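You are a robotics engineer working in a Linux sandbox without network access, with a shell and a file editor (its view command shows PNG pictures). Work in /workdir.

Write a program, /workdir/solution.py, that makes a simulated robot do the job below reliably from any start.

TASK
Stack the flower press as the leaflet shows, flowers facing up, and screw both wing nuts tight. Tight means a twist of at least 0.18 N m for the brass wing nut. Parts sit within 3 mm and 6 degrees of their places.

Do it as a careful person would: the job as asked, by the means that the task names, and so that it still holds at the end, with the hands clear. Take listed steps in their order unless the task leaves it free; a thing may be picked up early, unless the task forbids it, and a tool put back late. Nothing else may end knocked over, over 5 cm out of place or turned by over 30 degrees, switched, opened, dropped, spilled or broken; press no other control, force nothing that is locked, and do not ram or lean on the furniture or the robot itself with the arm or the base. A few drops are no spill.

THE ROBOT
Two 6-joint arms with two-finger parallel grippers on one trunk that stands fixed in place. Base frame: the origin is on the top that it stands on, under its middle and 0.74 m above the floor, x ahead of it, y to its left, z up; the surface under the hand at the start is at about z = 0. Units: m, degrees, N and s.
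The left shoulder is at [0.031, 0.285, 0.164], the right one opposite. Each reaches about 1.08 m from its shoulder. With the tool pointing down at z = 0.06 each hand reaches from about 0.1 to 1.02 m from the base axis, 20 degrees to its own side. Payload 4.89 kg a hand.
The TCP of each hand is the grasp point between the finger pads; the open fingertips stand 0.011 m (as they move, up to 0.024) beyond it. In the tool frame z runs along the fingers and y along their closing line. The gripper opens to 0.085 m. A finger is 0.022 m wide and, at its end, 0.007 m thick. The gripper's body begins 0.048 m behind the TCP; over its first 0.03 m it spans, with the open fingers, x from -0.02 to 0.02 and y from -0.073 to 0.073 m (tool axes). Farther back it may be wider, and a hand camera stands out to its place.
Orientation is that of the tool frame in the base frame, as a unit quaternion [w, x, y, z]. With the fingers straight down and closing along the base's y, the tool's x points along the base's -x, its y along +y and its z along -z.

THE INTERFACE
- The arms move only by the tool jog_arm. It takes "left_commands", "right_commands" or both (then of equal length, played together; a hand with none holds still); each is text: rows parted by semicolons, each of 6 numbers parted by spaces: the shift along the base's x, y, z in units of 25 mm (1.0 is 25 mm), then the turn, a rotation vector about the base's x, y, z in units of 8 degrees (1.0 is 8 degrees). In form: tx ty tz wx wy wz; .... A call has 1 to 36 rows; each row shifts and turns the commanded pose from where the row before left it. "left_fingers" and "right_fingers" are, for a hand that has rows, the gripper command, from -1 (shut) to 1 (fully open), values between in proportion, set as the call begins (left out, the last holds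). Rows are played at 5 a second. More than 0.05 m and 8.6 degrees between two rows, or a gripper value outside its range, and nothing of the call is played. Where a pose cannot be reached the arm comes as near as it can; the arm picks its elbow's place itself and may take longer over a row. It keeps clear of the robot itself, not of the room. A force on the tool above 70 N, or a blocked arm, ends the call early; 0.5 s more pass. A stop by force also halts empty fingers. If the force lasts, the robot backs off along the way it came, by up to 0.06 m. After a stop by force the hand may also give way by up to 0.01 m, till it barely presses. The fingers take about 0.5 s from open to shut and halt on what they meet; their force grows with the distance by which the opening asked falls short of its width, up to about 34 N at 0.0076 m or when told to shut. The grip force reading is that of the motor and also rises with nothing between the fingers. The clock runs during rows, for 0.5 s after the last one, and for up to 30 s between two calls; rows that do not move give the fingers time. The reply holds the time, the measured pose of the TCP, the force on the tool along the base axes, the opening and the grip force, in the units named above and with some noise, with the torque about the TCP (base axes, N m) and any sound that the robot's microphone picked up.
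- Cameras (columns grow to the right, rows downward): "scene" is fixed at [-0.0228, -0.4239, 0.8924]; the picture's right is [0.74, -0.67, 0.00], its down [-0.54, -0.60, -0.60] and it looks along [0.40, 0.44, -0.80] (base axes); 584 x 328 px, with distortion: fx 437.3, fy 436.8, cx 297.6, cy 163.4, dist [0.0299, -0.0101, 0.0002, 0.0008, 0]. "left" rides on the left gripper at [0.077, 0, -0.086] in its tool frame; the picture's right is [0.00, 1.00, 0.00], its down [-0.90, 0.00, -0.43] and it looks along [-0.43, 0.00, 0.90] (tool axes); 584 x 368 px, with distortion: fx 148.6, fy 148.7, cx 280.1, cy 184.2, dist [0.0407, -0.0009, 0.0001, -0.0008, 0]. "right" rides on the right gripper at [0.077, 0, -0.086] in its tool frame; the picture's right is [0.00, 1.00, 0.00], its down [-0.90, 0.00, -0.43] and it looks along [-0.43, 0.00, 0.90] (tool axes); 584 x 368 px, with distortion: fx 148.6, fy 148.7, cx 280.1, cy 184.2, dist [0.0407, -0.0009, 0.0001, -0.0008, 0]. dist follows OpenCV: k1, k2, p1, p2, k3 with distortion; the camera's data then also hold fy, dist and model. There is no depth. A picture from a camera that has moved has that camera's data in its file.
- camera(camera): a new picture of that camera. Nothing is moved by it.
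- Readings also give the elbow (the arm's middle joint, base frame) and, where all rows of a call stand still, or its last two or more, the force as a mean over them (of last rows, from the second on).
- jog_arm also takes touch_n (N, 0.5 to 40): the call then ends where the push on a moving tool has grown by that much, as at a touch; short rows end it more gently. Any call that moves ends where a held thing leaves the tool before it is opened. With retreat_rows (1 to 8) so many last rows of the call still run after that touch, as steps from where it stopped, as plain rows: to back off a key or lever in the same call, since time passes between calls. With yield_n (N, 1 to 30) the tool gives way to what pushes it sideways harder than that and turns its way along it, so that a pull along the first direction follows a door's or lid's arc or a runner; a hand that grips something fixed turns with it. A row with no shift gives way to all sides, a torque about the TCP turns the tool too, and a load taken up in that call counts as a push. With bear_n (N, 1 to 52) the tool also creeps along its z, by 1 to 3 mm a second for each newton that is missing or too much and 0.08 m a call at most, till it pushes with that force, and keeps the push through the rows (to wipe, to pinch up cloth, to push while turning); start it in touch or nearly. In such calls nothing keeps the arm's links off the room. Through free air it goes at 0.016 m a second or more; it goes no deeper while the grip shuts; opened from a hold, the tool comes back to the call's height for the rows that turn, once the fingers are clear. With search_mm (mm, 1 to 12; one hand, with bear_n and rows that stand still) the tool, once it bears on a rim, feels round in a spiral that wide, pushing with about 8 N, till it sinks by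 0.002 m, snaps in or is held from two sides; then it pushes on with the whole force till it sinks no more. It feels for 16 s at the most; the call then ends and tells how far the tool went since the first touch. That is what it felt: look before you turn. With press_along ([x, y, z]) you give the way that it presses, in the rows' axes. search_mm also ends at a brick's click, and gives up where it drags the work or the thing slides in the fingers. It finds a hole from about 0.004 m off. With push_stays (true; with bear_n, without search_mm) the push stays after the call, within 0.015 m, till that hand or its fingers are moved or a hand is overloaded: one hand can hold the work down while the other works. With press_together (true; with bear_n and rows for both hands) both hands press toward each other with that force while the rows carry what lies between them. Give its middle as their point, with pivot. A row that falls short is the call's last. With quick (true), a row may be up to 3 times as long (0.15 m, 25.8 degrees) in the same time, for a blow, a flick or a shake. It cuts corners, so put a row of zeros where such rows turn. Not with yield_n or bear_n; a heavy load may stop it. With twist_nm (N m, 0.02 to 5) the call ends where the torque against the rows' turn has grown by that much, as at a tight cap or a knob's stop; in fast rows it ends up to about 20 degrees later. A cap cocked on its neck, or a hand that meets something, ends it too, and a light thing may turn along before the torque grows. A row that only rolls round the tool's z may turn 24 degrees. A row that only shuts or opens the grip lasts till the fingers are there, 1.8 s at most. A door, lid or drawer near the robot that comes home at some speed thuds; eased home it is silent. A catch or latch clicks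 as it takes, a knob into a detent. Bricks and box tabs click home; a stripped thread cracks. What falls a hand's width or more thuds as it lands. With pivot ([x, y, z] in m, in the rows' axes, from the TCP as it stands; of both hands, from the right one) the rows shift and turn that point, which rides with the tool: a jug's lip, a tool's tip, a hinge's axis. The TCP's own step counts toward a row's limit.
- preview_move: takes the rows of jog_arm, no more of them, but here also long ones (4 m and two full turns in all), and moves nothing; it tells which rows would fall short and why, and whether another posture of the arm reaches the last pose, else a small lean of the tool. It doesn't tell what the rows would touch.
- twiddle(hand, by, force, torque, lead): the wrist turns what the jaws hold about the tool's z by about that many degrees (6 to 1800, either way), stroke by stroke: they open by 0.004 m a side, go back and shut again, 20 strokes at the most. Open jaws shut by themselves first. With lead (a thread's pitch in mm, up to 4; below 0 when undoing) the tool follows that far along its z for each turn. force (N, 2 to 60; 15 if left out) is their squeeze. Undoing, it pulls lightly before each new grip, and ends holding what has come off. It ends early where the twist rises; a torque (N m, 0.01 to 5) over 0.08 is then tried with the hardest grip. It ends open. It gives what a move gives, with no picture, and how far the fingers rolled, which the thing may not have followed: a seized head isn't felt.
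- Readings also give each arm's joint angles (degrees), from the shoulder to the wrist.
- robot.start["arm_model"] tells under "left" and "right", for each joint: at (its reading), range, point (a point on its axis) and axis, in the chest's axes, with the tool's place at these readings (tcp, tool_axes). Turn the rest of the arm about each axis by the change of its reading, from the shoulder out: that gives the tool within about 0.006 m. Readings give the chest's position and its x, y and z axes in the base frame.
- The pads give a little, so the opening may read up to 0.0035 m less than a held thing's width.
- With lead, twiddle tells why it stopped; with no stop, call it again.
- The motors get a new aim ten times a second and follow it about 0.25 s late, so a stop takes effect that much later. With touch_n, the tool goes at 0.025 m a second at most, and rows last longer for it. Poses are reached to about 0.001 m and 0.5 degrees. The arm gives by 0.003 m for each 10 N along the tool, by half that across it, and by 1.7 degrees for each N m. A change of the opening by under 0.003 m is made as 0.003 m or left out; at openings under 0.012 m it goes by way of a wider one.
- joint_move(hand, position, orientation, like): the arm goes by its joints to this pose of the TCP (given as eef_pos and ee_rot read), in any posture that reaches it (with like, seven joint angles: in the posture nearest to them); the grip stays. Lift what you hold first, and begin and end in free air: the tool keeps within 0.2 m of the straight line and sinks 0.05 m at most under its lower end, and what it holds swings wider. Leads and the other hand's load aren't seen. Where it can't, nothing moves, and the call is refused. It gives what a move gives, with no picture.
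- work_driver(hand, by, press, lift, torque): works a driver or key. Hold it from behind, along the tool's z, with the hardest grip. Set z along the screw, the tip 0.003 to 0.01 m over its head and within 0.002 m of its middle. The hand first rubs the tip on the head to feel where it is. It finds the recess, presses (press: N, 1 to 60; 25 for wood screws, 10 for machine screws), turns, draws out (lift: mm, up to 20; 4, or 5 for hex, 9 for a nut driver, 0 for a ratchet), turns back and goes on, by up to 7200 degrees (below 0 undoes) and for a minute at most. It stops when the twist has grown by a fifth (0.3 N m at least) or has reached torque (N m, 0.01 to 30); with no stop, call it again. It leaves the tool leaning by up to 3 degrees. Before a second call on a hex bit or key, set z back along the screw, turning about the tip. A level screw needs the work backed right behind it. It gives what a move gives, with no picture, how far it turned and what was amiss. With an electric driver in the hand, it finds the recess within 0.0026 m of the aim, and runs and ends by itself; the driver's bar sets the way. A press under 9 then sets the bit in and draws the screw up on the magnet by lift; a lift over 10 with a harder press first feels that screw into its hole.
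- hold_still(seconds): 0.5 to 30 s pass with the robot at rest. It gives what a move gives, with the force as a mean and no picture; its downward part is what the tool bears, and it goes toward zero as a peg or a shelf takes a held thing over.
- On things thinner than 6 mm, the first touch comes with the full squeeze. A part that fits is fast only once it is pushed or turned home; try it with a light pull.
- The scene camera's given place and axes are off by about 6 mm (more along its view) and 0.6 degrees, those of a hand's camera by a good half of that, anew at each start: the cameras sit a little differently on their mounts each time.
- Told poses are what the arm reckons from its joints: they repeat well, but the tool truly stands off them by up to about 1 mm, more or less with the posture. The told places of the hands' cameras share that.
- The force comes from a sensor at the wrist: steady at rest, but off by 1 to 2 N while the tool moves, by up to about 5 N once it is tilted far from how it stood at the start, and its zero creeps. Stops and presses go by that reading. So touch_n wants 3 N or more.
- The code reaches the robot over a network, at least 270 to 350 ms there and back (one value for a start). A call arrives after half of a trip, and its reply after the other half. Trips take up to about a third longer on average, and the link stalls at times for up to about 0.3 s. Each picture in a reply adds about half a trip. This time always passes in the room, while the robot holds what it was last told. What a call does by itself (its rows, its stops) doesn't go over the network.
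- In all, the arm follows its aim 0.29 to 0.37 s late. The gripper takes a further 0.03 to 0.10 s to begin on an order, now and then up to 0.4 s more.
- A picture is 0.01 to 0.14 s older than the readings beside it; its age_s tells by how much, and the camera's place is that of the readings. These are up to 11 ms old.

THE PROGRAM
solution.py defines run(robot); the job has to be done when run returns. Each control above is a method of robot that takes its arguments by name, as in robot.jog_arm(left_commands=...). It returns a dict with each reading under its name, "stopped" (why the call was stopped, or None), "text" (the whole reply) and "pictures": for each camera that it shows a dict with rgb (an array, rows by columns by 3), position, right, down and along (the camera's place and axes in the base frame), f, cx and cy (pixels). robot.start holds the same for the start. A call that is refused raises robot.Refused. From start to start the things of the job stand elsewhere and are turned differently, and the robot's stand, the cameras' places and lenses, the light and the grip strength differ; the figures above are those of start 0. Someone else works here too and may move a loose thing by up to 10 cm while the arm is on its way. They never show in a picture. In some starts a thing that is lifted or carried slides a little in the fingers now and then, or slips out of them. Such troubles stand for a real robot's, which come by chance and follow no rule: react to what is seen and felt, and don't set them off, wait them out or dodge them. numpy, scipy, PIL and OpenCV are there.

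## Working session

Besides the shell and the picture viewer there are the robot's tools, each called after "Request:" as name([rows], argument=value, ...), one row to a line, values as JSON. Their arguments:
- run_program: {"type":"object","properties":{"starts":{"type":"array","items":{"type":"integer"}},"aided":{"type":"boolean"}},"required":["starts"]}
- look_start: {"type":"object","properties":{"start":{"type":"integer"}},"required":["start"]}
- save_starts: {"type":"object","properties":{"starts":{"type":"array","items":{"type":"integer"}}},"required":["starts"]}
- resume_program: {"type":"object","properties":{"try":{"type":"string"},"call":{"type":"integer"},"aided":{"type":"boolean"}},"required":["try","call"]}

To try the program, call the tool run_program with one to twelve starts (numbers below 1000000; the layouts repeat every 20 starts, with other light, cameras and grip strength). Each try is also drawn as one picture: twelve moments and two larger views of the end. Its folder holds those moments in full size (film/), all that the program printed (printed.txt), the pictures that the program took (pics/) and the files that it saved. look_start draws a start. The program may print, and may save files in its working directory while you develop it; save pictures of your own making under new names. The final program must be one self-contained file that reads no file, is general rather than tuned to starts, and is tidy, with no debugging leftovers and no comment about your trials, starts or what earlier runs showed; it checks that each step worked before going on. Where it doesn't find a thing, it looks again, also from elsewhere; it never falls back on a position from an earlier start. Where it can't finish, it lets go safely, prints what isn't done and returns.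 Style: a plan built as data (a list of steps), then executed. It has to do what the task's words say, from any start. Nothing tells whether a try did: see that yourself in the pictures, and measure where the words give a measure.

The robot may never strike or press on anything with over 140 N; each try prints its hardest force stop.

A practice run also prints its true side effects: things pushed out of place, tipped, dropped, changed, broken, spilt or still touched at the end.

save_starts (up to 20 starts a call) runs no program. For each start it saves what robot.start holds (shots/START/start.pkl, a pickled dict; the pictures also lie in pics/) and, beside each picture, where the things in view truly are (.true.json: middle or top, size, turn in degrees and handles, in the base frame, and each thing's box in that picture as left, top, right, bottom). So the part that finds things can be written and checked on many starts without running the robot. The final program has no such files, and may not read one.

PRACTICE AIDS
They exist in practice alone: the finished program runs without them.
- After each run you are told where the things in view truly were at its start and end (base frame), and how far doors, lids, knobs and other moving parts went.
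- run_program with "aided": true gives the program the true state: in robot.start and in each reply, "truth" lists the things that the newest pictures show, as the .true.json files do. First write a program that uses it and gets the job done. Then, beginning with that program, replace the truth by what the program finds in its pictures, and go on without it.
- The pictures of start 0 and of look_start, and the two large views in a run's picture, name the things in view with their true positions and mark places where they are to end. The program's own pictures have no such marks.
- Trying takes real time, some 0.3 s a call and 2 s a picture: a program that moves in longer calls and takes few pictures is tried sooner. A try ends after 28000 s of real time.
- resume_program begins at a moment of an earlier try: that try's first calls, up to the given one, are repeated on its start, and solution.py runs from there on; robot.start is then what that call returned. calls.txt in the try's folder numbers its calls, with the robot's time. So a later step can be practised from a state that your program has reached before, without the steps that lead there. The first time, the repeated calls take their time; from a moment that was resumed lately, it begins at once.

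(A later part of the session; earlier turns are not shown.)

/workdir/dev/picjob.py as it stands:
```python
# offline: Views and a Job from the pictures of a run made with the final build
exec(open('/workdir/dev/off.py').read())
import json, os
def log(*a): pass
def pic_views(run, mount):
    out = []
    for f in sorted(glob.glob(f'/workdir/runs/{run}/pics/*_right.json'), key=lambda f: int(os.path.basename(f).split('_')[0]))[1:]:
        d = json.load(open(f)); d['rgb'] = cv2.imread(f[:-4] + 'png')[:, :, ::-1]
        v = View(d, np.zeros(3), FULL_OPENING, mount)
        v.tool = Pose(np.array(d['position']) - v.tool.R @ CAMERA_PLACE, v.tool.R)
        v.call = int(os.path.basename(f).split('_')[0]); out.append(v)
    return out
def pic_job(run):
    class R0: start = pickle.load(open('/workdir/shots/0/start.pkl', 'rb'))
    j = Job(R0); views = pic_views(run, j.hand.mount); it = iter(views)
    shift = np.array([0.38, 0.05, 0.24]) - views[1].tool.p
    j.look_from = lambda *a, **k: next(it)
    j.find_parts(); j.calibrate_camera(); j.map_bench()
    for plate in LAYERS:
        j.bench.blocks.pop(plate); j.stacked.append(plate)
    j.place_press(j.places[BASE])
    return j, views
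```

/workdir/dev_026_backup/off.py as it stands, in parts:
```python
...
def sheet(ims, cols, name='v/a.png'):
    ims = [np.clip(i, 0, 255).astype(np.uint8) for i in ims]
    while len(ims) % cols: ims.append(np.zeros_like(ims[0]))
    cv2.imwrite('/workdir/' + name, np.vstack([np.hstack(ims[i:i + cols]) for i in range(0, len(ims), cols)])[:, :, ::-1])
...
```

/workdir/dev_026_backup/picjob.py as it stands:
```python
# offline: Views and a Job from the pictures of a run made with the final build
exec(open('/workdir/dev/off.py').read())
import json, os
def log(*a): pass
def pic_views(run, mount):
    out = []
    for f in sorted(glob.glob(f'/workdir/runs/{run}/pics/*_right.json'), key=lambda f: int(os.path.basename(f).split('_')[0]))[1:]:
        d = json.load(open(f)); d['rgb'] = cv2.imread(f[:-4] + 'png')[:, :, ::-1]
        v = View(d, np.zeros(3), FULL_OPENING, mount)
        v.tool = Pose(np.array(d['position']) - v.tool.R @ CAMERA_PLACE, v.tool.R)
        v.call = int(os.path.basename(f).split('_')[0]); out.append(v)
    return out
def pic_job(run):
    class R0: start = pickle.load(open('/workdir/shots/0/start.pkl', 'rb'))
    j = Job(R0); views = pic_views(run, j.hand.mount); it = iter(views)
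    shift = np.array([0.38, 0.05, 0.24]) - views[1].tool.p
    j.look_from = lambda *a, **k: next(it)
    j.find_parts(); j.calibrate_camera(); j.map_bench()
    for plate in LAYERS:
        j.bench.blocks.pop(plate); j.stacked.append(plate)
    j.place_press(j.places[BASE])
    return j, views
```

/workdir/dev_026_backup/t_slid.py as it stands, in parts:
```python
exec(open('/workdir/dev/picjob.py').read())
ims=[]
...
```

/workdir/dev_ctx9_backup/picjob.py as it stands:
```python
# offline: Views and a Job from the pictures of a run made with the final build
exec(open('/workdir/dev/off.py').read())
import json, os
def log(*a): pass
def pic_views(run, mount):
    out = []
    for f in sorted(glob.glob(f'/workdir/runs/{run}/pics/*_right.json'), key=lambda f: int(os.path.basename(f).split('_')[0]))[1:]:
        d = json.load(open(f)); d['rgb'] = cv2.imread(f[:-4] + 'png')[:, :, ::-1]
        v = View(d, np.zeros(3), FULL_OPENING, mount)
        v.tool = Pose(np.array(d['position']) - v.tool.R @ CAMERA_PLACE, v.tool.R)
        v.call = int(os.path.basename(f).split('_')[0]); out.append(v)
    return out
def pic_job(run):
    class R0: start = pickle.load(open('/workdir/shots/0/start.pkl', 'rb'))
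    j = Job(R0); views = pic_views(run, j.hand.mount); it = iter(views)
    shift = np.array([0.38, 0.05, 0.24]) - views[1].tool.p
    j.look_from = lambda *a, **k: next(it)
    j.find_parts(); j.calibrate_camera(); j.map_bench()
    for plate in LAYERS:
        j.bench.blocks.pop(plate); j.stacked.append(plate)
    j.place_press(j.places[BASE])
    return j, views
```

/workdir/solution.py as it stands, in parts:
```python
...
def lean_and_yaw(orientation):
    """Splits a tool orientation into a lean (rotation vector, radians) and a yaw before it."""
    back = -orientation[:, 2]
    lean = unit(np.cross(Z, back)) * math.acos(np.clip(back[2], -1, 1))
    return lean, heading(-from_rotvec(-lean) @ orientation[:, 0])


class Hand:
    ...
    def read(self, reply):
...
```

```bash
cd /workdir && python3 dev/final.py && python3 -m py_compile solution.py && diff solution.py dev/solution_026.py; cp solution.py dev/solution_028.py; grep -h "searched\|TROUBLE" runs/027_*/dev_log.txt | cut -c1-150 | sort | uniq -c | sort -rn | head -40; grep -h "HOVER" runs/027_*/dev_log.txt | awk '{print int($NF/10+($NF>0?0.5:-0.5))*10}' | sort | uniq -c
```

```text
unused def run
1925 lines
225,229d224
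< def same_way(pose, other):
<     """A plate's pose, turned end for end if that points it more nearly like another pose."""
<     return pose if pose.R[:, 0] @ other.R[:, 0] > 0 else pose @ Pose(np.zeros(3), turn(Z, 180))
< 
< 
1475,1476c1470
<         """Looks for a plate where it was last, and then everywhere. Its ends are alike, so it
<         is taken to have turned as little as may be."""
---
>         """Looks for a plate where it was last, and then everywhere."""
1480c1474
<                 self.places[plate] = sighting.pose = same_way(sighting.pose, self.places[plate])
---
>                 self.places[plate] = sighting.pose
1494,1495c1488
<         held = self.hand.pose.inverse() @ seen
<         held = same_way(Pose(held.p * [1, 0, 1], DOWN), held)
---
>         held = Pose(self.hand.pose.to_local(seen.p) * [1, 0, 1], DOWN)
1529c1522
<         self.taken_from, self.places[plate] = None, same_way(self.homes[plate], tool @ held)
---
>         self.taken_from, self.places[plate] = None, self.homes[plate]
1574c1567
<                     self.turn_over(plate, Pose(held.p, DOWN))
---
>                     self.turn_over(plate, held)
1622d1614
<         seat = same_way(seat, self.homes[plate])
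      3 #69 TROUBLE stack the yellow pad the part slipped out of the fingers
      2 #138 TROUBLE stack the blue pad test drop
      2 #103 TROUBLE stack the pink pad test drop
      1 #99 TROUBLE stack the pink pad test drop
      1 #486 searched [-0.0523 -0.7301 -1.10] [0.6000 1.20 1.10] [-0.2000 0.0300 0.0200]
      1 #461 TROUBLE stack the wooden top the part slipped out of the fingers
      1 #414 TROUBLE stack the wooden top the part slipped out of the fingers
      1 #377 TROUBLE stack the wooden top test drop
      1 #322 TROUBLE stack the wooden top test drop
      1 #264 TROUBLE stack the white pad the part slipped out of the fingers
      1 #262 TROUBLE stack the blue pad the fingers met something on their way down
      1 #245 TROUBLE stack the wooden top test drop
      1 #242 TROUBLE stack the blue pad the fingers met something on their way down
      1 #240 TROUBLE stack the white pad the part slipped out of the fingers
      1 #232 TROUBLE stack the white pad test drop
      1 #217 TROUBLE stack the white pad test drop
      1 #202 TROUBLE stack the blue pad the part slipped out of the fingers
      1 #197 TROUBLE stack the blue pad test drop
      1 #190 TROUBLE stack the wooden top test drop
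      1 #190 TROUBLE stack the blue pad the part slipped out of the fingers
      1 #182 TROUBLE stack the blue pad test drop
      1 #177 TROUBLE stack the blue pad the part slipped out of the fingers
      1 #134 TROUBLE stack the blue pad test drop
      1 #129 TROUBLE stack the pink pad the part slipped out of the fingers
      1 #120 TROUBLE stack the blue pad test drop
     47 -90
     22 90
```

Request:
run_program(starts=[235,236,237,238,239,240,241,242,243,244,245,246])

```text
start 235: the program ran to its end; ended at 1097 s after 598 calls; force stops 0; side effects: none; picture: runs/028_start235/film.png
truly, at the start (base frame, m): yellow blotter pad middle [0.27, -0.14, 0.025], turned -90.0 degrees; pink blotter pad middle [0.355, 0.32, 0.025], turned -90.0 degrees; blue blotter pad middle [0.355, -0.14, 0.025], turned -90.0 degrees; white cover pad middle [0.27, 0.32, 0.025], turned -90.0 degrees; flower press top middle [0.42, 0.09, 0.027], turned -90.0 degrees; brass wing nut middle [0.511, 0.271, 0.019], turned 72.0 degrees; brass wing nut middle [0.511, 0.003, 0.019], turned 117.0 degrees; flower press leaflet middle [0.646, 0.134, 0.133], turned -90.0 degrees; grey project board middle [0.37, 0.09, 0.011], turned -90.0 degrees; flower press base middle [0.315, 0.09, 0.045], turned -90.0 degrees
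truly, at the end (base frame, m): yellow blotter pad middle [0.315, 0.091, 0.031], turned -91.0 degrees; pink blotter pad middle [0.314, 0.091, 0.039], turned -90.0 degrees; blue blotter pad middle [0.315, 0.091, 0.047], turned -90.0 degrees; white cover pad middle [0.314, 0.091, 0.055], turned -90.0 degrees; flower press top middle [0.316, 0.091, 0.065], turned -90.0 degrees; brass wing nut middle [0.314, 0.019, 0.08], turned -16.0 degrees; brass wing nut middle [0.316, 0.162, 0.08], turned 178.0 degrees; flower press base middle [0.315, 0.09, 0.045], turned -91.0 degrees; grey project board middle [0.37, 0.09, 0.011], turned -90.0 degrees; flower press leaflet middle [0.646, 0.134, 0.133], turned -90.0 degrees
nut 1: 0.29 N m after 6.1 turns
nut 2: 0.37 N m after 6.2 turns
nut 2: 0.38 N m after 6.3 turns
nut 1: 0.29 N m after 6.2 turns
Done.

start 236: the program ran to its end; ended at 1193 s after 646 calls; force stops 0; side effects: none; picture: runs/028_start236/film.png
truly, at the start (base frame, m): yellow blotter pad middle [0.22, -0.14, 0.025], turned -90.0 degrees; pink blotter pad middle [0.305, 0.32, 0.025], turned -90.0 degrees; blue blotter pad middle [0.305, -0.14, 0.025], turned -90.0 degrees; white cover pad middle [0.22, 0.32, 0.025], turned -90.0 degrees; flower press top middle [0.37, 0.09, 0.027], turned -90.0 degrees; brass wing nut middle [0.438, 0.292, 0.019], turned 78.0 degrees; brass wing nut middle [0.415, -0.109, 0.019], turned -179.0 degrees; flower press leaflet middle [0.589, 0.094, 0.133], turned -89.0 degrees; grey project board middle [0.32, 0.09, 0.011], turned -90.0 degrees; flower press base middle [0.265, 0.09, 0.045], turned -90.0 degrees
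truly, at the end (base frame, m): yellow blotter pad middle [0.265, 0.091, 0.031], turned -90.0 degrees; pink blotter pad middle [0.265, 0.089, 0.039], turned -90.0 degrees; blue blotter pad middle [0.264, 0.089, 0.047], turned -90.0 degrees; white cover pad middle [0.264, 0.089, 0.055], turned -91.0 degrees; flower press top middle [0.265, 0.089, 0.065], turned -90.0 degrees; brass wing nut middle [0.264, 0.018, 0.08], turned -6.0 degrees; brass wing nut middle [0.266, 0.162, 0.08], turned -6.0 degrees; flower press base middle [0.265, 0.09, 0.045], turned -91.0 degrees; grey project board middle [0.32, 0.09, 0.011], turned -90.0 degrees; flower press leaflet middle [0.589, 0.094, 0.133], turned -89.0 degrees
stack the blue pad: the part slipped out of the fingers
stack the blue pad: the part slipped out of the fingers
screw the first wing nut tight: the part slipped out of the fingers
nut 1: 0.28 N m after 6.1 turns
nut 2: 0.33 N m after 6.1 turns
nut 2: 0.37 N m after 6.2 turns
nut 1: 0.31 N m after 6.2 turns
Done.

start 237: the program ran to its end; ended at 1034 s after 590 calls; force stops 0; side effects: none; picture: runs/028_start237/film.png
truly, at the start (base frame, m): yellow blotter pad middle [0.27, -0.19, 0.025], turned -90.0 degrees; pink blotter pad middle [0.355, 0.27, 0.025], turned -90.0 degrees; blue blotter pad middle [0.355, -0.19, 0.025], turned -90.0 degrees; white cover pad middle [0.27, 0.27, 0.025], turned -90.0 degrees; flower press top middle [0.42, 0.04, 0.027], turned -90.0 degrees; brass wing nut middle [0.463, 0.229, 0.019], turned 171.0 degrees; brass wing nut middle [0.51, -0.03, 0.019], turned -91.0 degrees; flower press leaflet middle [0.64, 0.039, 0.133], turned -89.0 degrees; grey project board middle [0.37, 0.04, 0.011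], turned -90.0 degrees; flower press base middle [0.315, 0.04, 0.045], turned -90.0 degrees
truly, at the end (base frame, m): yellow blotter pad middle [0.316, 0.041, 0.031], turned -90.0 degrees; pink blotter pad middle [0.316, 0.04, 0.039], turned -90.0 degrees; blue blotter pad middle [0.316, 0.041, 0.047], turned -90.0 degrees; white cover pad middle [0.316, 0.041, 0.055], turned -90.0 degrees; flower press top middle [0.316, 0.04, 0.065], turned -90.0 degrees; brass wing nut middle [0.314, -0.031, 0.08], turned 155.0 degrees; brass wing nut middle [0.316, 0.113, 0.08], turned 173.0 degrees; flower press base middle [0.315, 0.041, 0.045], turned -91.0 degrees; grey project board middle [0.37, 0.04, 0.011], turned -90.0 degrees; flower press leaflet middle [0.64, 0.039, 0.133], turned -89.0 degrees
nut 1: 0.32 N m after 6.1 turns
nut 2: 0.32 N m after 6.1 turns
nut 2: 0.29 N m after 6.2 turns
nut 1: 0.37 N m after 6.2 turns
Done.

start 238: the program ran to its end; ended at 1302 s after 718 calls; force stops 0; side effects: none; picture: runs/028_start238/film.png
truly, at the start (base frame, m): yellow blotter pad middle [0.22, -0.14, 0.025], turned -90.0 degrees; pink blotter pad middle [0.305, 0.32, 0.025], turned -90.0 degrees; blue blotter pad middle [0.305, -0.14, 0.025], turned -90.0 degrees; white cover pad middle [0.22, 0.32, 0.025], turned -90.0 degrees; flower press top middle [0.37, 0.09, 0.027], turned -90.0 degrees; brass wing nut middle [0.425, 0.041, 0.019], turned 147.0 degrees; brass wing nut middle [0.469, -0.082, 0.019], turned 121.0 degrees; flower press leaflet middle [0.601, 0.09, 0.133], turned -90.0 degrees; grey project board middle [0.32, 0.09, 0.011], turned -90.0 degrees; flower press base middle [0.265, 0.09, 0.045], turned -90.0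 degrees
truly, at the end (base frame, m): yellow blotter pad middle [0.264, 0.089, 0.031], turned -90.0 degrees; pink blotter pad middle [0.265, 0.089, 0.039], turned -90.0 degrees; blue blotter pad middle [0.265, 0.09, 0.047], turned -90.0 degrees; white cover pad middle [0.265, 0.09, 0.055], turned -90.0 degrees; flower press top middle [0.265, 0.089, 0.065], turned -90.0 degrees; brass wing nut middle [0.266, 0.162, 0.08], turned 1.0 degrees; brass wing nut middle [0.264, 0.018, 0.08], turned 165.0 degrees; flower press base middle [0.265, 0.09, 0.045], turned -91.0 degrees; grey project board middle [0.32, 0.09, 0.011], turned -90.0 degrees; flower press leaflet middle [0.601, 0.09, 0.133], turned -90.0 degrees
stack the blue pad: the part slipped out of the fingers
stack the wooden top: the part slipped out of the fingers
stack the wooden top: the part slipped out of the fingers
stack the wooden top: the part slipped out of the fingers
screw the first wing nut tight: the part slipped out of the fingers
nut 1: 0.28 N m after 6.1 turns
nut 2: 0.29 N m after 6.1 turns
nut 2: 0.35 N m after 6.2 turns
nut 1: 0.30 N m after 6.2 turns
Done.

start 239: the program ran to its end; ended at 1200 s after 612 calls; force stops 0; side effects: none; picture: runs/028_start239/film.png
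truly, at the start (base frame, m): yellow blotter pad middle [0.22, -0.14, 0.025], turned -90.0 degrees; pink blotter pad middle [0.305, 0.32, 0.025], turned -90.0 degrees; blue blotter pad middle [0.305, -0.14, 0.025], turned -90.0 degrees; white cover pad middle [0.22, 0.32, 0.025], turned -90.0 degrees; flower press top middle [0.37, 0.09, 0.027], turned -90.0 degrees; brass wing nut middle [0.438, 0.248, 0.019], turned -82.0 degrees; brass wing nut middle [0.461, 0.144, 0.019], turned 36.0 degrees; flower press leaflet middle [0.602, 0.12, 0.133], turned -90.0 degrees; grey project board middle [0.32, 0.09, 0.011], turned -90.0 degrees
truly, at the end (base frame, m): yellow blotter pad middle [0.266, 0.09, 0.031], turned -91.0 degrees; pink blotter pad middle [0.265, 0.09, 0.039], turned -91.0 degrees; blue blotter pad middle [0.265, 0.09, 0.047], turned -91.0 degrees; white cover pad middle [0.265, 0.09, 0.055], turned -90.0 degrees; flower press top middle [0.265, 0.089, 0.065], turned -90.0 degrees; brass wing nut middle [0.266, 0.162, 0.08], turned -1.0 degrees; brass wing nut middle [0.264, 0.018, 0.08], turned 169.0 degrees; flower press base middle [0.265, 0.09, 0.045], turned -91.0 degrees; grey project board middle [0.32, 0.09, 0.011], turned -90.0 degrees; flower press leaflet middle [0.602, 0.12, 0.133], turned -90.0 degrees
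nut 1: 0.30 N m after 6.1 turns
nut 2: 0.32 N m after 6.1 turns
nut 2: 0.31 N m after 6.2 turns
nut 1: 0.30 N m after 6.2 turns
Done.

start 240: the program ran to its end; ended at 1069 s after 571 calls; force stops 0; side effects: none; picture: runs/028_start240/film.png
truly, at the start (base frame, m): yellow blotter pad middle [0.22, -0.19, 0.025], turned -90.0 degrees; pink blotter pad middle [0.305, 0.27, 0.025], turned -90.0 degrees; blue blotter pad middle [0.305, -0.19, 0.025], turned -90.0 degrees; white cover pad middle [0.22, 0.27, 0.025], turned -90.0 degrees; flower press top middle [0.37, 0.04, 0.027], turned -90.0 degrees; brass wing nut middle [0.412, 0.2, 0.019], turned -132.0 degrees; brass wing nut middle [0.446, 0.119, 0.019], turned 101.0 degrees; flower press leaflet middle [0.595, 0.026, 0.133], turned -92.0 degrees; grey project board middle [0.32, 0.04, 0.011], turned -90.0 degrees; flower press base middle [0.265, 0.04, 0.045], turned -90.0 degrees
truly, at the end (base frame, m): yellow blotter pad middle [0.266, 0.04, 0.031], turned -91.0 degrees; pink blotter pad middle [0.266, 0.041, 0.039], turned -91.0 degrees; blue blotter pad middle [0.266, 0.04, 0.047], turned -91.0 degrees; white cover pad middle [0.266, 0.04, 0.055], turned -90.0 degrees; flower press top middle [0.266, 0.04, 0.065], turned -91.0 degrees; brass wing nut middle [0.264, -0.032, 0.08], turned 170.0 degrees; brass wing nut middle [0.266, 0.112, 0.08], turned 179.0 degrees; flower press base middle [0.265, 0.04, 0.045], turned -91.0 degrees; grey project board middle [0.32, 0.04, 0.011], turned -90.0 degrees; flower press leaflet middle [0.595, 0.026, 0.133], turned -92.0 degrees
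nut 1: 0.30 N m after 6.1 turns
nut 2: 0.32 N m after 6.1 turns
nut 2: 0.32 N m after 6.2 turns
nut 1: 0.28 N m after 6.2 turns
Done.

start 241: the program ran to its end; ended at 1109 s after 619 calls; force stops 0; side effects: none; picture: runs/028_start241/film.png
truly, at the start (base frame, m): yellow blotter pad middle [0.22, -0.14, 0.025], turned -90.0 degrees; pink blotter pad middle [0.305, 0.32, 0.025], turned -90.0 degrees; blue blotter pad middle [0.305, -0.14, 0.025], turned -90.0 degrees; white cover pad middle [0.22, 0.32, 0.025], turned -90.0 degrees; flower press top middle [0.37, 0.09, 0.027], turned -90.0 degrees; brass wing nut middle [0.46, 0.146, 0.019], turned 72.0 degrees; brass wing nut middle [0.483, 0.031, 0.01], turned -129.0 degrees; flower press leaflet middle [0.601, 0.09, 0.133], turned -90.0 degrees; grey project board middle [0.32, 0.09, 0.011], turned -90.0 degrees; flower press base middle [0.265, 0.09, 0.045], turned -90.0 degrees
truly, at the end (base frame, m): yellow blotter pad middle [0.265, 0.091, 0.031], turned -91.0 degrees; pink blotter pad middle [0.266, 0.091, 0.039], turned -91.0 degrees; blue blotter pad middle [0.266, 0.09, 0.047], turned -91.0 degrees; white cover pad middle [0.266, 0.09, 0.055], turned -91.0 degrees; flower press top middle [0.266, 0.091, 0.065], turned -91.0 degrees; brass wing nut middle [0.264, 0.019, 0.08], turned -14.0 degrees; brass wing nut middle [0.266, 0.163, 0.08], turned 14.0 degrees; flower press base middle [0.265, 0.091, 0.045], turned -91.0 degrees; grey project board middle [0.32, 0.09, 0.011], turned -90.0 degrees; flower press leaflet middle [0.601, 0.09, 0.133], turned -90.0 degrees
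stack the yellow pad: the part slipped out of the fingers
stack the wooden top: the part slipped out of the fingers
nut 1: 0.33 N m after 6.1 turns
nut 2: 0.28 N m after 6.2 turns
nut 2: 0.37 N m after 6.2 turns
nut 1: 0.29 N m after 6.2 turns
Done.

start 242: the program ran to its end; ended at 1105 s after 588 calls; force stops 0; side effects: none; picture: runs/028_start242/film.png
truly, at the start (base frame, m): yellow blotter pad middle [0.27, -0.24, 0.025], turned -90.0 degrees; pink blotter pad middle [0.355, 0.22, 0.025], turned -90.0 degrees; blue blotter pad middle [0.355, -0.24, 0.025], turned -90.0 degrees; white cover pad middle [0.27, 0.22, 0.025], turned -90.0 degrees; flower press top middle [0.42, -0.01, 0.027], turned -90.0 degrees; brass wing nut middle [0.543, -0.132, 0.007], turned -97.0 degrees; brass wing nut middle [0.498, -0.101, 0.019], turned 108.0 degrees; flower press leaflet middle [0.651, -0.01, 0.133], turned -90.0 degrees; grey project board middle [0.37, -0.01, 0.011], turned -90.0 degrees; flower press base middle [0.315, -0.01, 0.045], turned -90.0 degrees; curing chamber leaflet middle [0.614, -0.88, 0.153], turned -90.0 degrees
truly, at the end (base frame, m): yellow blotter pad middle [0.316, -0.01, 0.031], turned -91.0 degrees; pink blotter pad middle [0.316, -0.01, 0.039], turned -90.0 degrees; blue blotter pad middle [0.316, -0.01, 0.047], turned -91.0 degrees; white cover pad middle [0.316, -0.01, 0.055], turned -91.0 degrees; flower press top middle [0.316, -0.01, 0.065], turned -91.0 degrees; brass wing nut middle [0.316, 0.062, 0.08], turned -13.0 degrees; brass wing nut middle [0.314, -0.082, 0.08], turned 150.0 degrees; flower press base middle [0.315, -0.01, 0.045], turned -91.0 degrees; grey project board middle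 [0.37, -0.01, 0.011], turned -90.0 degrees; flower press leaflet middle [0.651, -0.01, 0.133], turned -90.0 degrees
nut 1: 0.32 N m after 6.1 turns
nut 2: 0.29 N m after 6.1 turns
nut 2: 0.28 N m after 6.2 turns
nut 1: 0.29 N m after 6.2 turns
Done.

start 243: the program ran to its end; ended at 1057 s after 588 calls; force stops 0; side effects: none; picture: runs/028_start243/film.png
truly, at the start (base frame, m): yellow blotter pad middle [0.22, -0.14, 0.025], turned -90.0 degrees; pink blotter pad middle [0.305, 0.32, 0.025], turned -90.0 degrees; blue blotter pad middle [0.305, -0.14, 0.025], turned -90.0 degrees; white cover pad middle [0.22, 0.32, 0.025], turned -90.0 degrees; flower press top middle [0.37, 0.09, 0.027], turned -90.0 degrees; brass wing nut middle [0.415, 0.213, 0.019], turned 130.0 degrees; brass wing nut middle [0.436, -0.039, 0.019], turned 1.0 degrees; flower press leaflet middle [0.582, 0.041, 0.133], turned -90.0 degrees; grey project board middle [0.32, 0.09, 0.011], turned -90.0 degrees; flower press base middle [0.265, 0.09, 0.045], turned -90.0 degrees
truly, at the end (base frame, m): yellow blotter pad middle [0.265, 0.089, 0.031], turned -90.0 degrees; pink blotter pad middle [0.265, 0.09, 0.039], turned -91.0 degrees; blue blotter pad middle [0.265, 0.09, 0.047], turned -91.0 degrees; white cover pad middle [0.265, 0.089, 0.055], turned -90.0 degrees; flower press top middle [0.265, 0.088, 0.065], turned -90.0 degrees; brass wing nut middle [0.264, 0.018, 0.08], turned -11.0 degrees; brass wing nut middle [0.266, 0.162, 0.08], turned -176.0 degrees; flower press base middle [0.265, 0.09, 0.045], turned -91.0 degrees; grey project board middle [0.32, 0.09, 0.011], turned -90.0 degrees; flower press leaflet middle [0.582,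 0.041, 0.133], turned -90.0 degrees
screw the first wing nut tight: the part slipped out of the fingers
nut 1: 0.29 N m after 6.2 turns
screw the second wing nut tight: the part slipped out of the fingers
nut 2: 0.29 N m after 6.2 turns
nut 2: 0.29 N m after 6.3 turns
nut 1: 0.29 N m after 6.2 turns
Done.

start 244: the program ran to its end; ended at 1080 s after 569 calls; force stops 0; side effects: none; picture: runs/028_start244/film.png
truly, at the start (base frame, m): yellow blotter pad middle [0.22, -0.14, 0.025], turned -90.0 degrees; pink blotter pad middle [0.305, 0.32, 0.025], turned -90.0 degrees; blue blotter pad middle [0.305, -0.14, 0.025], turned -90.0 degrees; white cover pad middle [0.22, 0.32, 0.025], turned -90.0 degrees; flower press top middle [0.37, 0.09, 0.027], turned -90.0 degrees; brass wing nut middle [0.378, 0.311, 0.019], turned 64.0 degrees; brass wing nut middle [0.439, -0.047, 0.019], turned -86.0 degrees; flower press leaflet middle [0.594, 0.145, 0.133], turned -93.0 degrees; grey project board middle [0.32, 0.09, 0.011], turned -90.0 degrees; flower press base middle [0.265, 0.09, 0.045], turned -90.0 degrees
truly, at the end (base frame, m): yellow blotter pad middle [0.265, 0.091, 0.031], turned -90.0 degrees; pink blotter pad middle [0.266, 0.09, 0.039], turned -90.0 degrees; blue blotter pad middle [0.265, 0.09, 0.047], turned -90.0 degrees; white cover pad middle [0.266, 0.091, 0.055], turned -90.0 degrees; flower press top middle [0.266, 0.09, 0.065], turned -90.0 degrees; brass wing nut middle [0.264, 0.019, 0.08], turned -5.0 degrees; brass wing nut middle [0.266, 0.163, 0.08], turned 175.0 degrees; flower press base middle [0.265, 0.091, 0.045], turned -91.0 degrees; grey project board middle [0.32, 0.09, 0.011], turned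 -90.0 degrees; flower press leaflet middle [0.594, 0.145, 0.133], turned -93.0 degrees
nut 1: 0.32 N m after 6.1 turns
nut 2: 0.33 N m after 6.1 turns
nut 2: 0.35 N m after 6.2 turns
nut 1: 0.30 N m after 6.2 turns
Done.

start 245: the program ran to its end; ended at 1358 s after 690 calls; force stops 0; side effects: none; picture: runs/028_start245/film.png
truly, at the start (base frame, m): yellow blotter pad middle [0.22, -0.14, 0.025], turned -90.0 degrees; pink blotter pad middle [0.305, 0.32, 0.025], turned -90.0 degrees; blue blotter pad middle [0.305, -0.14, 0.025], turned -90.0 degrees; white cover pad middle [0.22, 0.32, 0.025], turned -90.0 degrees; flower press top middle [0.37, 0.09, 0.027], turned -90.0 degrees; brass wing nut middle [0.442, 0.279, 0.019], turned 165.0 degrees; brass wing nut middle [0.457, 0.162, 0.019], turned 39.0 degrees; flower press leaflet middle [0.603, 0.094, 0.133], turned -90.0 degrees; grey project board middle [0.32, 0.09, 0.011], turned -90.0 degrees
truly, at the end (base frame, m): yellow blotter pad middle [0.264, 0.089, 0.031], turned -91.0 degrees; pink blotter pad middle [0.264, 0.089, 0.039], turned -91.0 degrees; blue blotter pad middle [0.266, 0.09, 0.047], turned -91.0 degrees; white cover pad middle [0.266, 0.089, 0.055], turned -91.0 degrees; flower press top middle [0.266, 0.088, 0.065], turned -91.0 degrees; brass wing nut middle [0.266, 0.161, 0.08], turned -2.0 degrees; brass wing nut middle [0.264, 0.017, 0.08], turned 173.0 degrees; flower press base middle [0.265, 0.089, 0.045], turned -91.0 degrees; grey project board middle [0.32, 0.09, 0.011], turned -90.0 degrees; flower press leaflet middle [0.603, 0.094, 0.133], turned -90.0 degrees
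stack the blue pad: the part slipped out of the fingers
nut 1: 0.34 N m after 6.1 turns
nut 2: 0.29 N m after 6.1 turns
nut 2: 0.32 N m after 6.2 turns
nut 1: 0.29 N m after 6.2 turns
Done.

start 246: the program ran to its end; ended at 1170 s after 628 calls; force stops 0; side effects: none; picture: runs/028_start246/film.png
truly, at the start (base frame, m): yellow blotter pad middle [0.22, -0.14, 0.025], turned -90.0 degrees; pink blotter pad middle [0.305, 0.32, 0.025], turned -90.0 degrees; blue blotter pad middle [0.305, -0.14, 0.025], turned -90.0 degrees; white cover pad middle [0.22, 0.32, 0.025], turned -90.0 degrees; flower press top middle [0.37, 0.09, 0.027], turned -90.0 degrees; brass wing nut middle [0.411, -0.047, 0.019], turned -76.0 degrees; brass wing nut middle [0.481, -0.094, 0.009], turned 15.0 degrees; flower press leaflet middle [0.601, 0.09, 0.133], turned -90.0 degrees; grey project board middle [0.32, 0.09, 0.011], turned -90.0 degrees; flower press base middle [0.265, 0.09, 0.045], turned -90.0 degrees
truly, at the end (base frame, m): yellow blotter pad middle [0.265, 0.091, 0.031], turned -91.0 degrees; pink blotter pad middle [0.266, 0.09, 0.039], turned -90.0 degrees; blue blotter pad middle [0.265, 0.09, 0.047], turned -91.0 degrees; white cover pad middle [0.265, 0.091, 0.055], turned -90.0 degrees; flower press top middle [0.265, 0.09, 0.065], turned -90.0 degrees; brass wing nut middle [0.264, 0.018, 0.08], turned 167.0 degrees; brass wing nut middle [0.266, 0.162, 0.08], turned 20.0 degrees; flower press base middle [0.265, 0.09, 0.045], turned -91.0 degrees; grey project board middle [0.32, 0.09, 0.011], turned -90.0 degrees; flower press leaflet middle [0.601, 0.09, 0.133], turned -90.0 degrees
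stack the pink pad: the part slipped out of the fingers
stack the wooden top: the part slipped out of the fingers
nut 1: 0.37 N m after 6.1 turns
nut 2: 0.28 N m after 6.1 turns
nut 2: 0.35 N m after 6.2 turns
nut 1: 0.34 N m after 6.2 turns
Done.
```

```bash
cd /workdir && cmp solution.py dev/solution_028.py && cmp solution.py runs/028_start246/solution.py && echo "solution.py is the tested file"
cat > dev/t_sheet28.py <<'E'
exec(open('/workdir/dev/picjob.py').read())
ims = []
for s in range(235, 247):
    views = pic_views(f'028_start{s}', np.zeros(6))
    bx = {235: (0.315, 0.09), 237: (0.315, 0.04), 240: (0.265, 0.04), 242: (0.315, -0.01)}.get(s, (0.265, 0.09))
    over = [v for v in views[14:] if np.linalg.norm(v.tool.p[:2] - bx) < 0.004 and 0.13 < v.tool.p[2] < 0.15 and abs(lean_and_yaw(v.tool.R)[1] - 90) < 5]
    print(s, [v.call for v in over])
    row = []
    for v in over[-5:] + [views[-1]]:
        im = np.ascontiguousarray(np.rot90(v.rgb[20:300, 215:355])).astype(np.uint8)
        cv2.putText(im, f'{s} #{v.call}', (3, 14), 0, 0.45, (255, 0, 0), 1); row.append(im)
    ims += row + [np.zeros_like(row[0])] * (6 - len(row))
sheet(ims, 6)
E
python3 dev/t_sheet28.py; ls runs/028_start238/film
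```

```text
solution.py is the tested file
235 [99, 133, 161, 189, 219]
236 [97, 134, 217, 251, 286]
237 [97, 134, 170, 205, 236]
238 [97, 131, 226, 258, 364]
239 [97, 134, 170, 203, 235]
240 [97, 134, 167, 202, 234]
241 [123, 160, 195, 227, 286]
242 [97, 134, 170, 202, 235]
243 [97, 134, 170, 206, 233]
244 [97, 134, 166, 197, 232]
245 [97, 134, 267, 301, 338]
246 [97, 156, 184, 212, 260]
00_0s.png
01_35s.png
02_90s.png
03_131s.png
04_187s.png
05_312s.png
06_433s.png
07_670s.png
08_786s.png
09_921s.png
10_1144s.png
11_1302s.png
```

View /workdir/v/a.png

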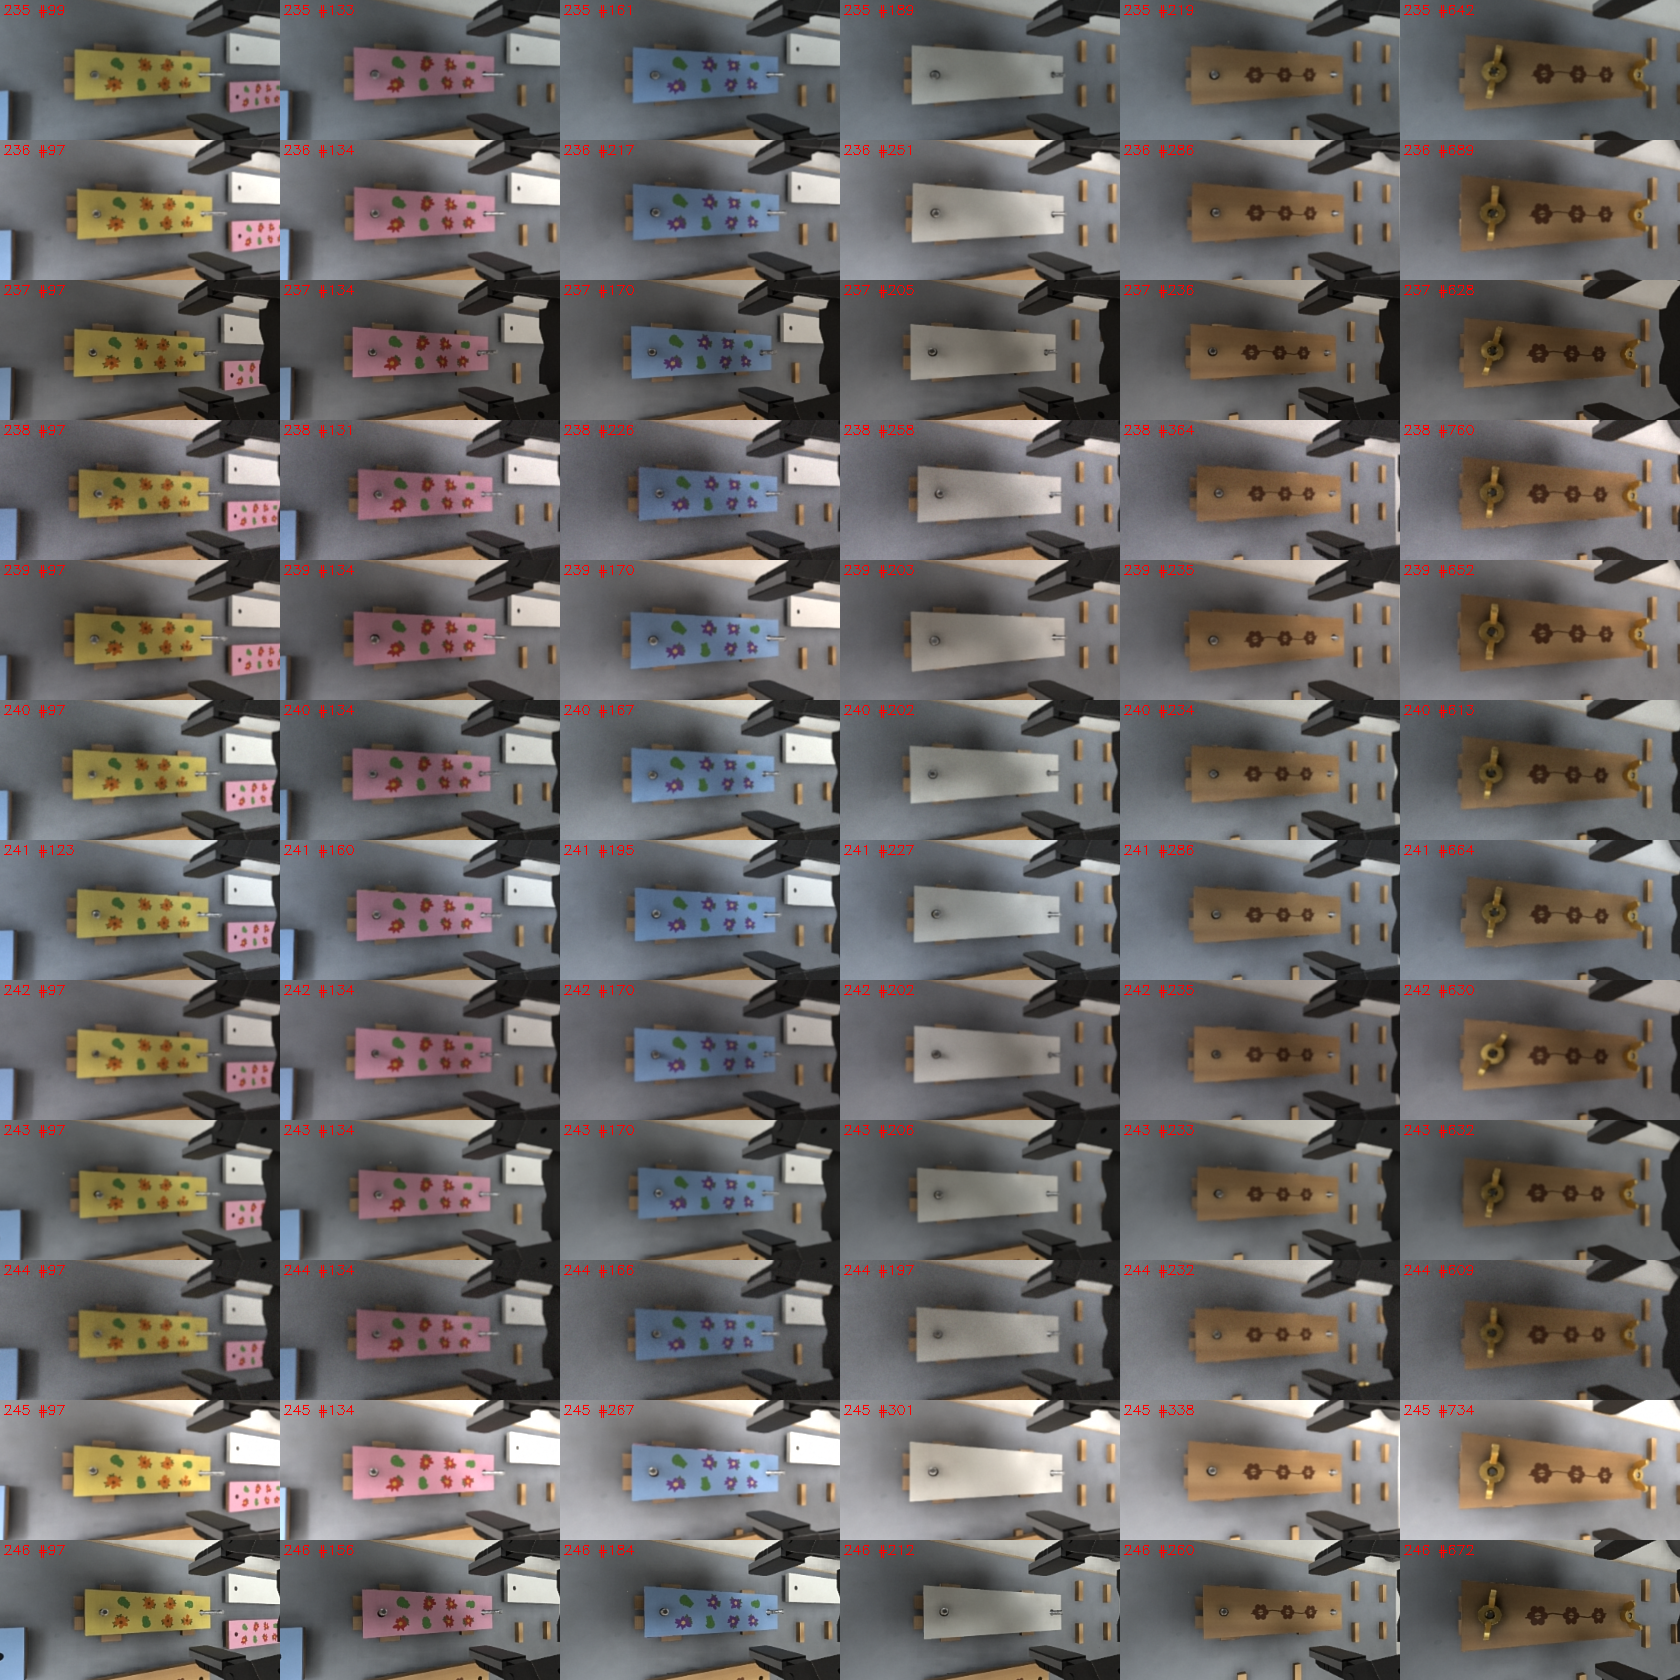

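View /workdir/runs/028_start238/film.png

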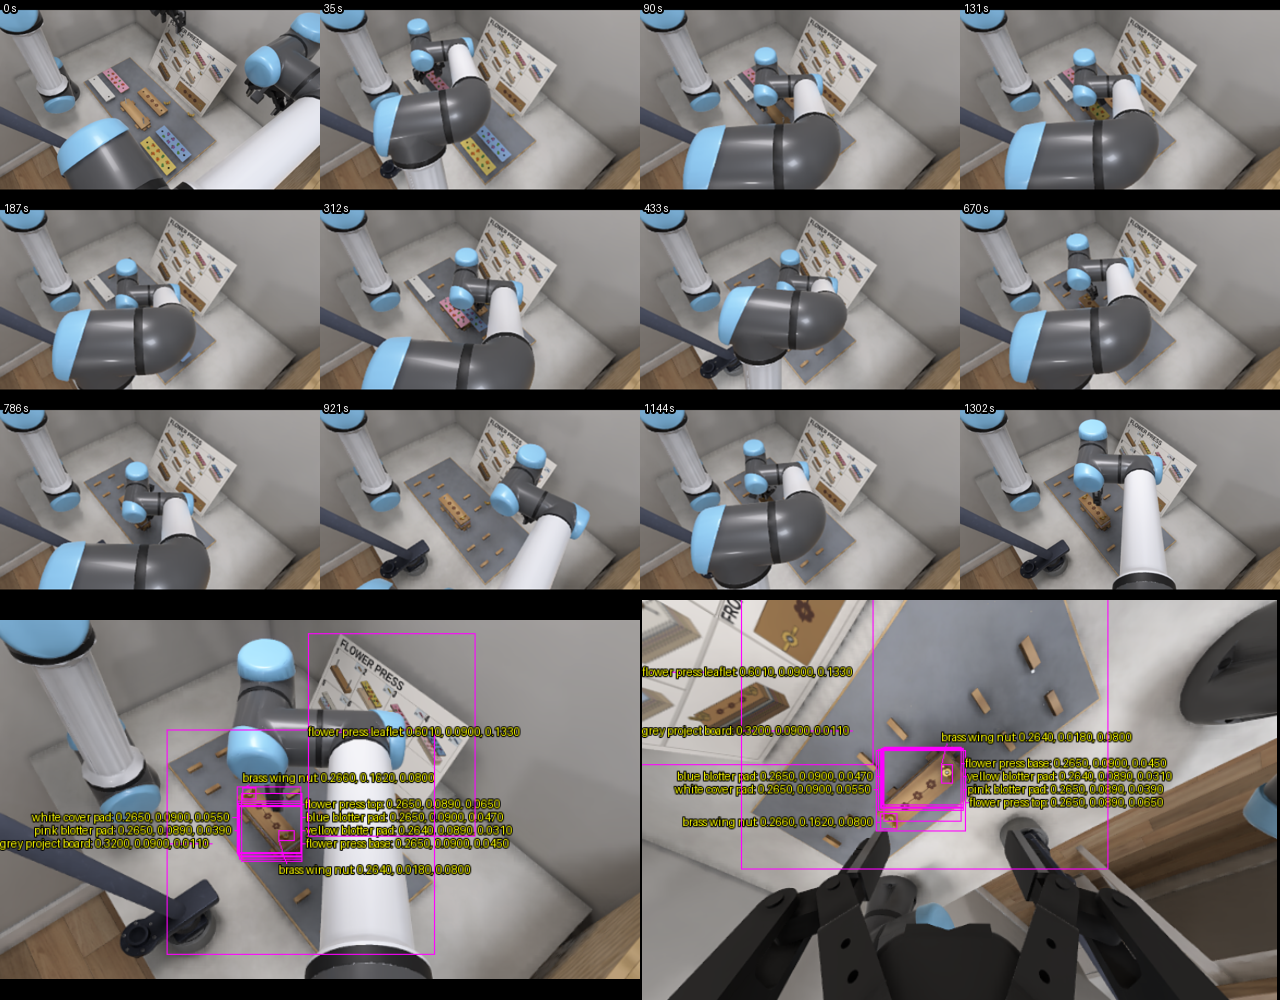

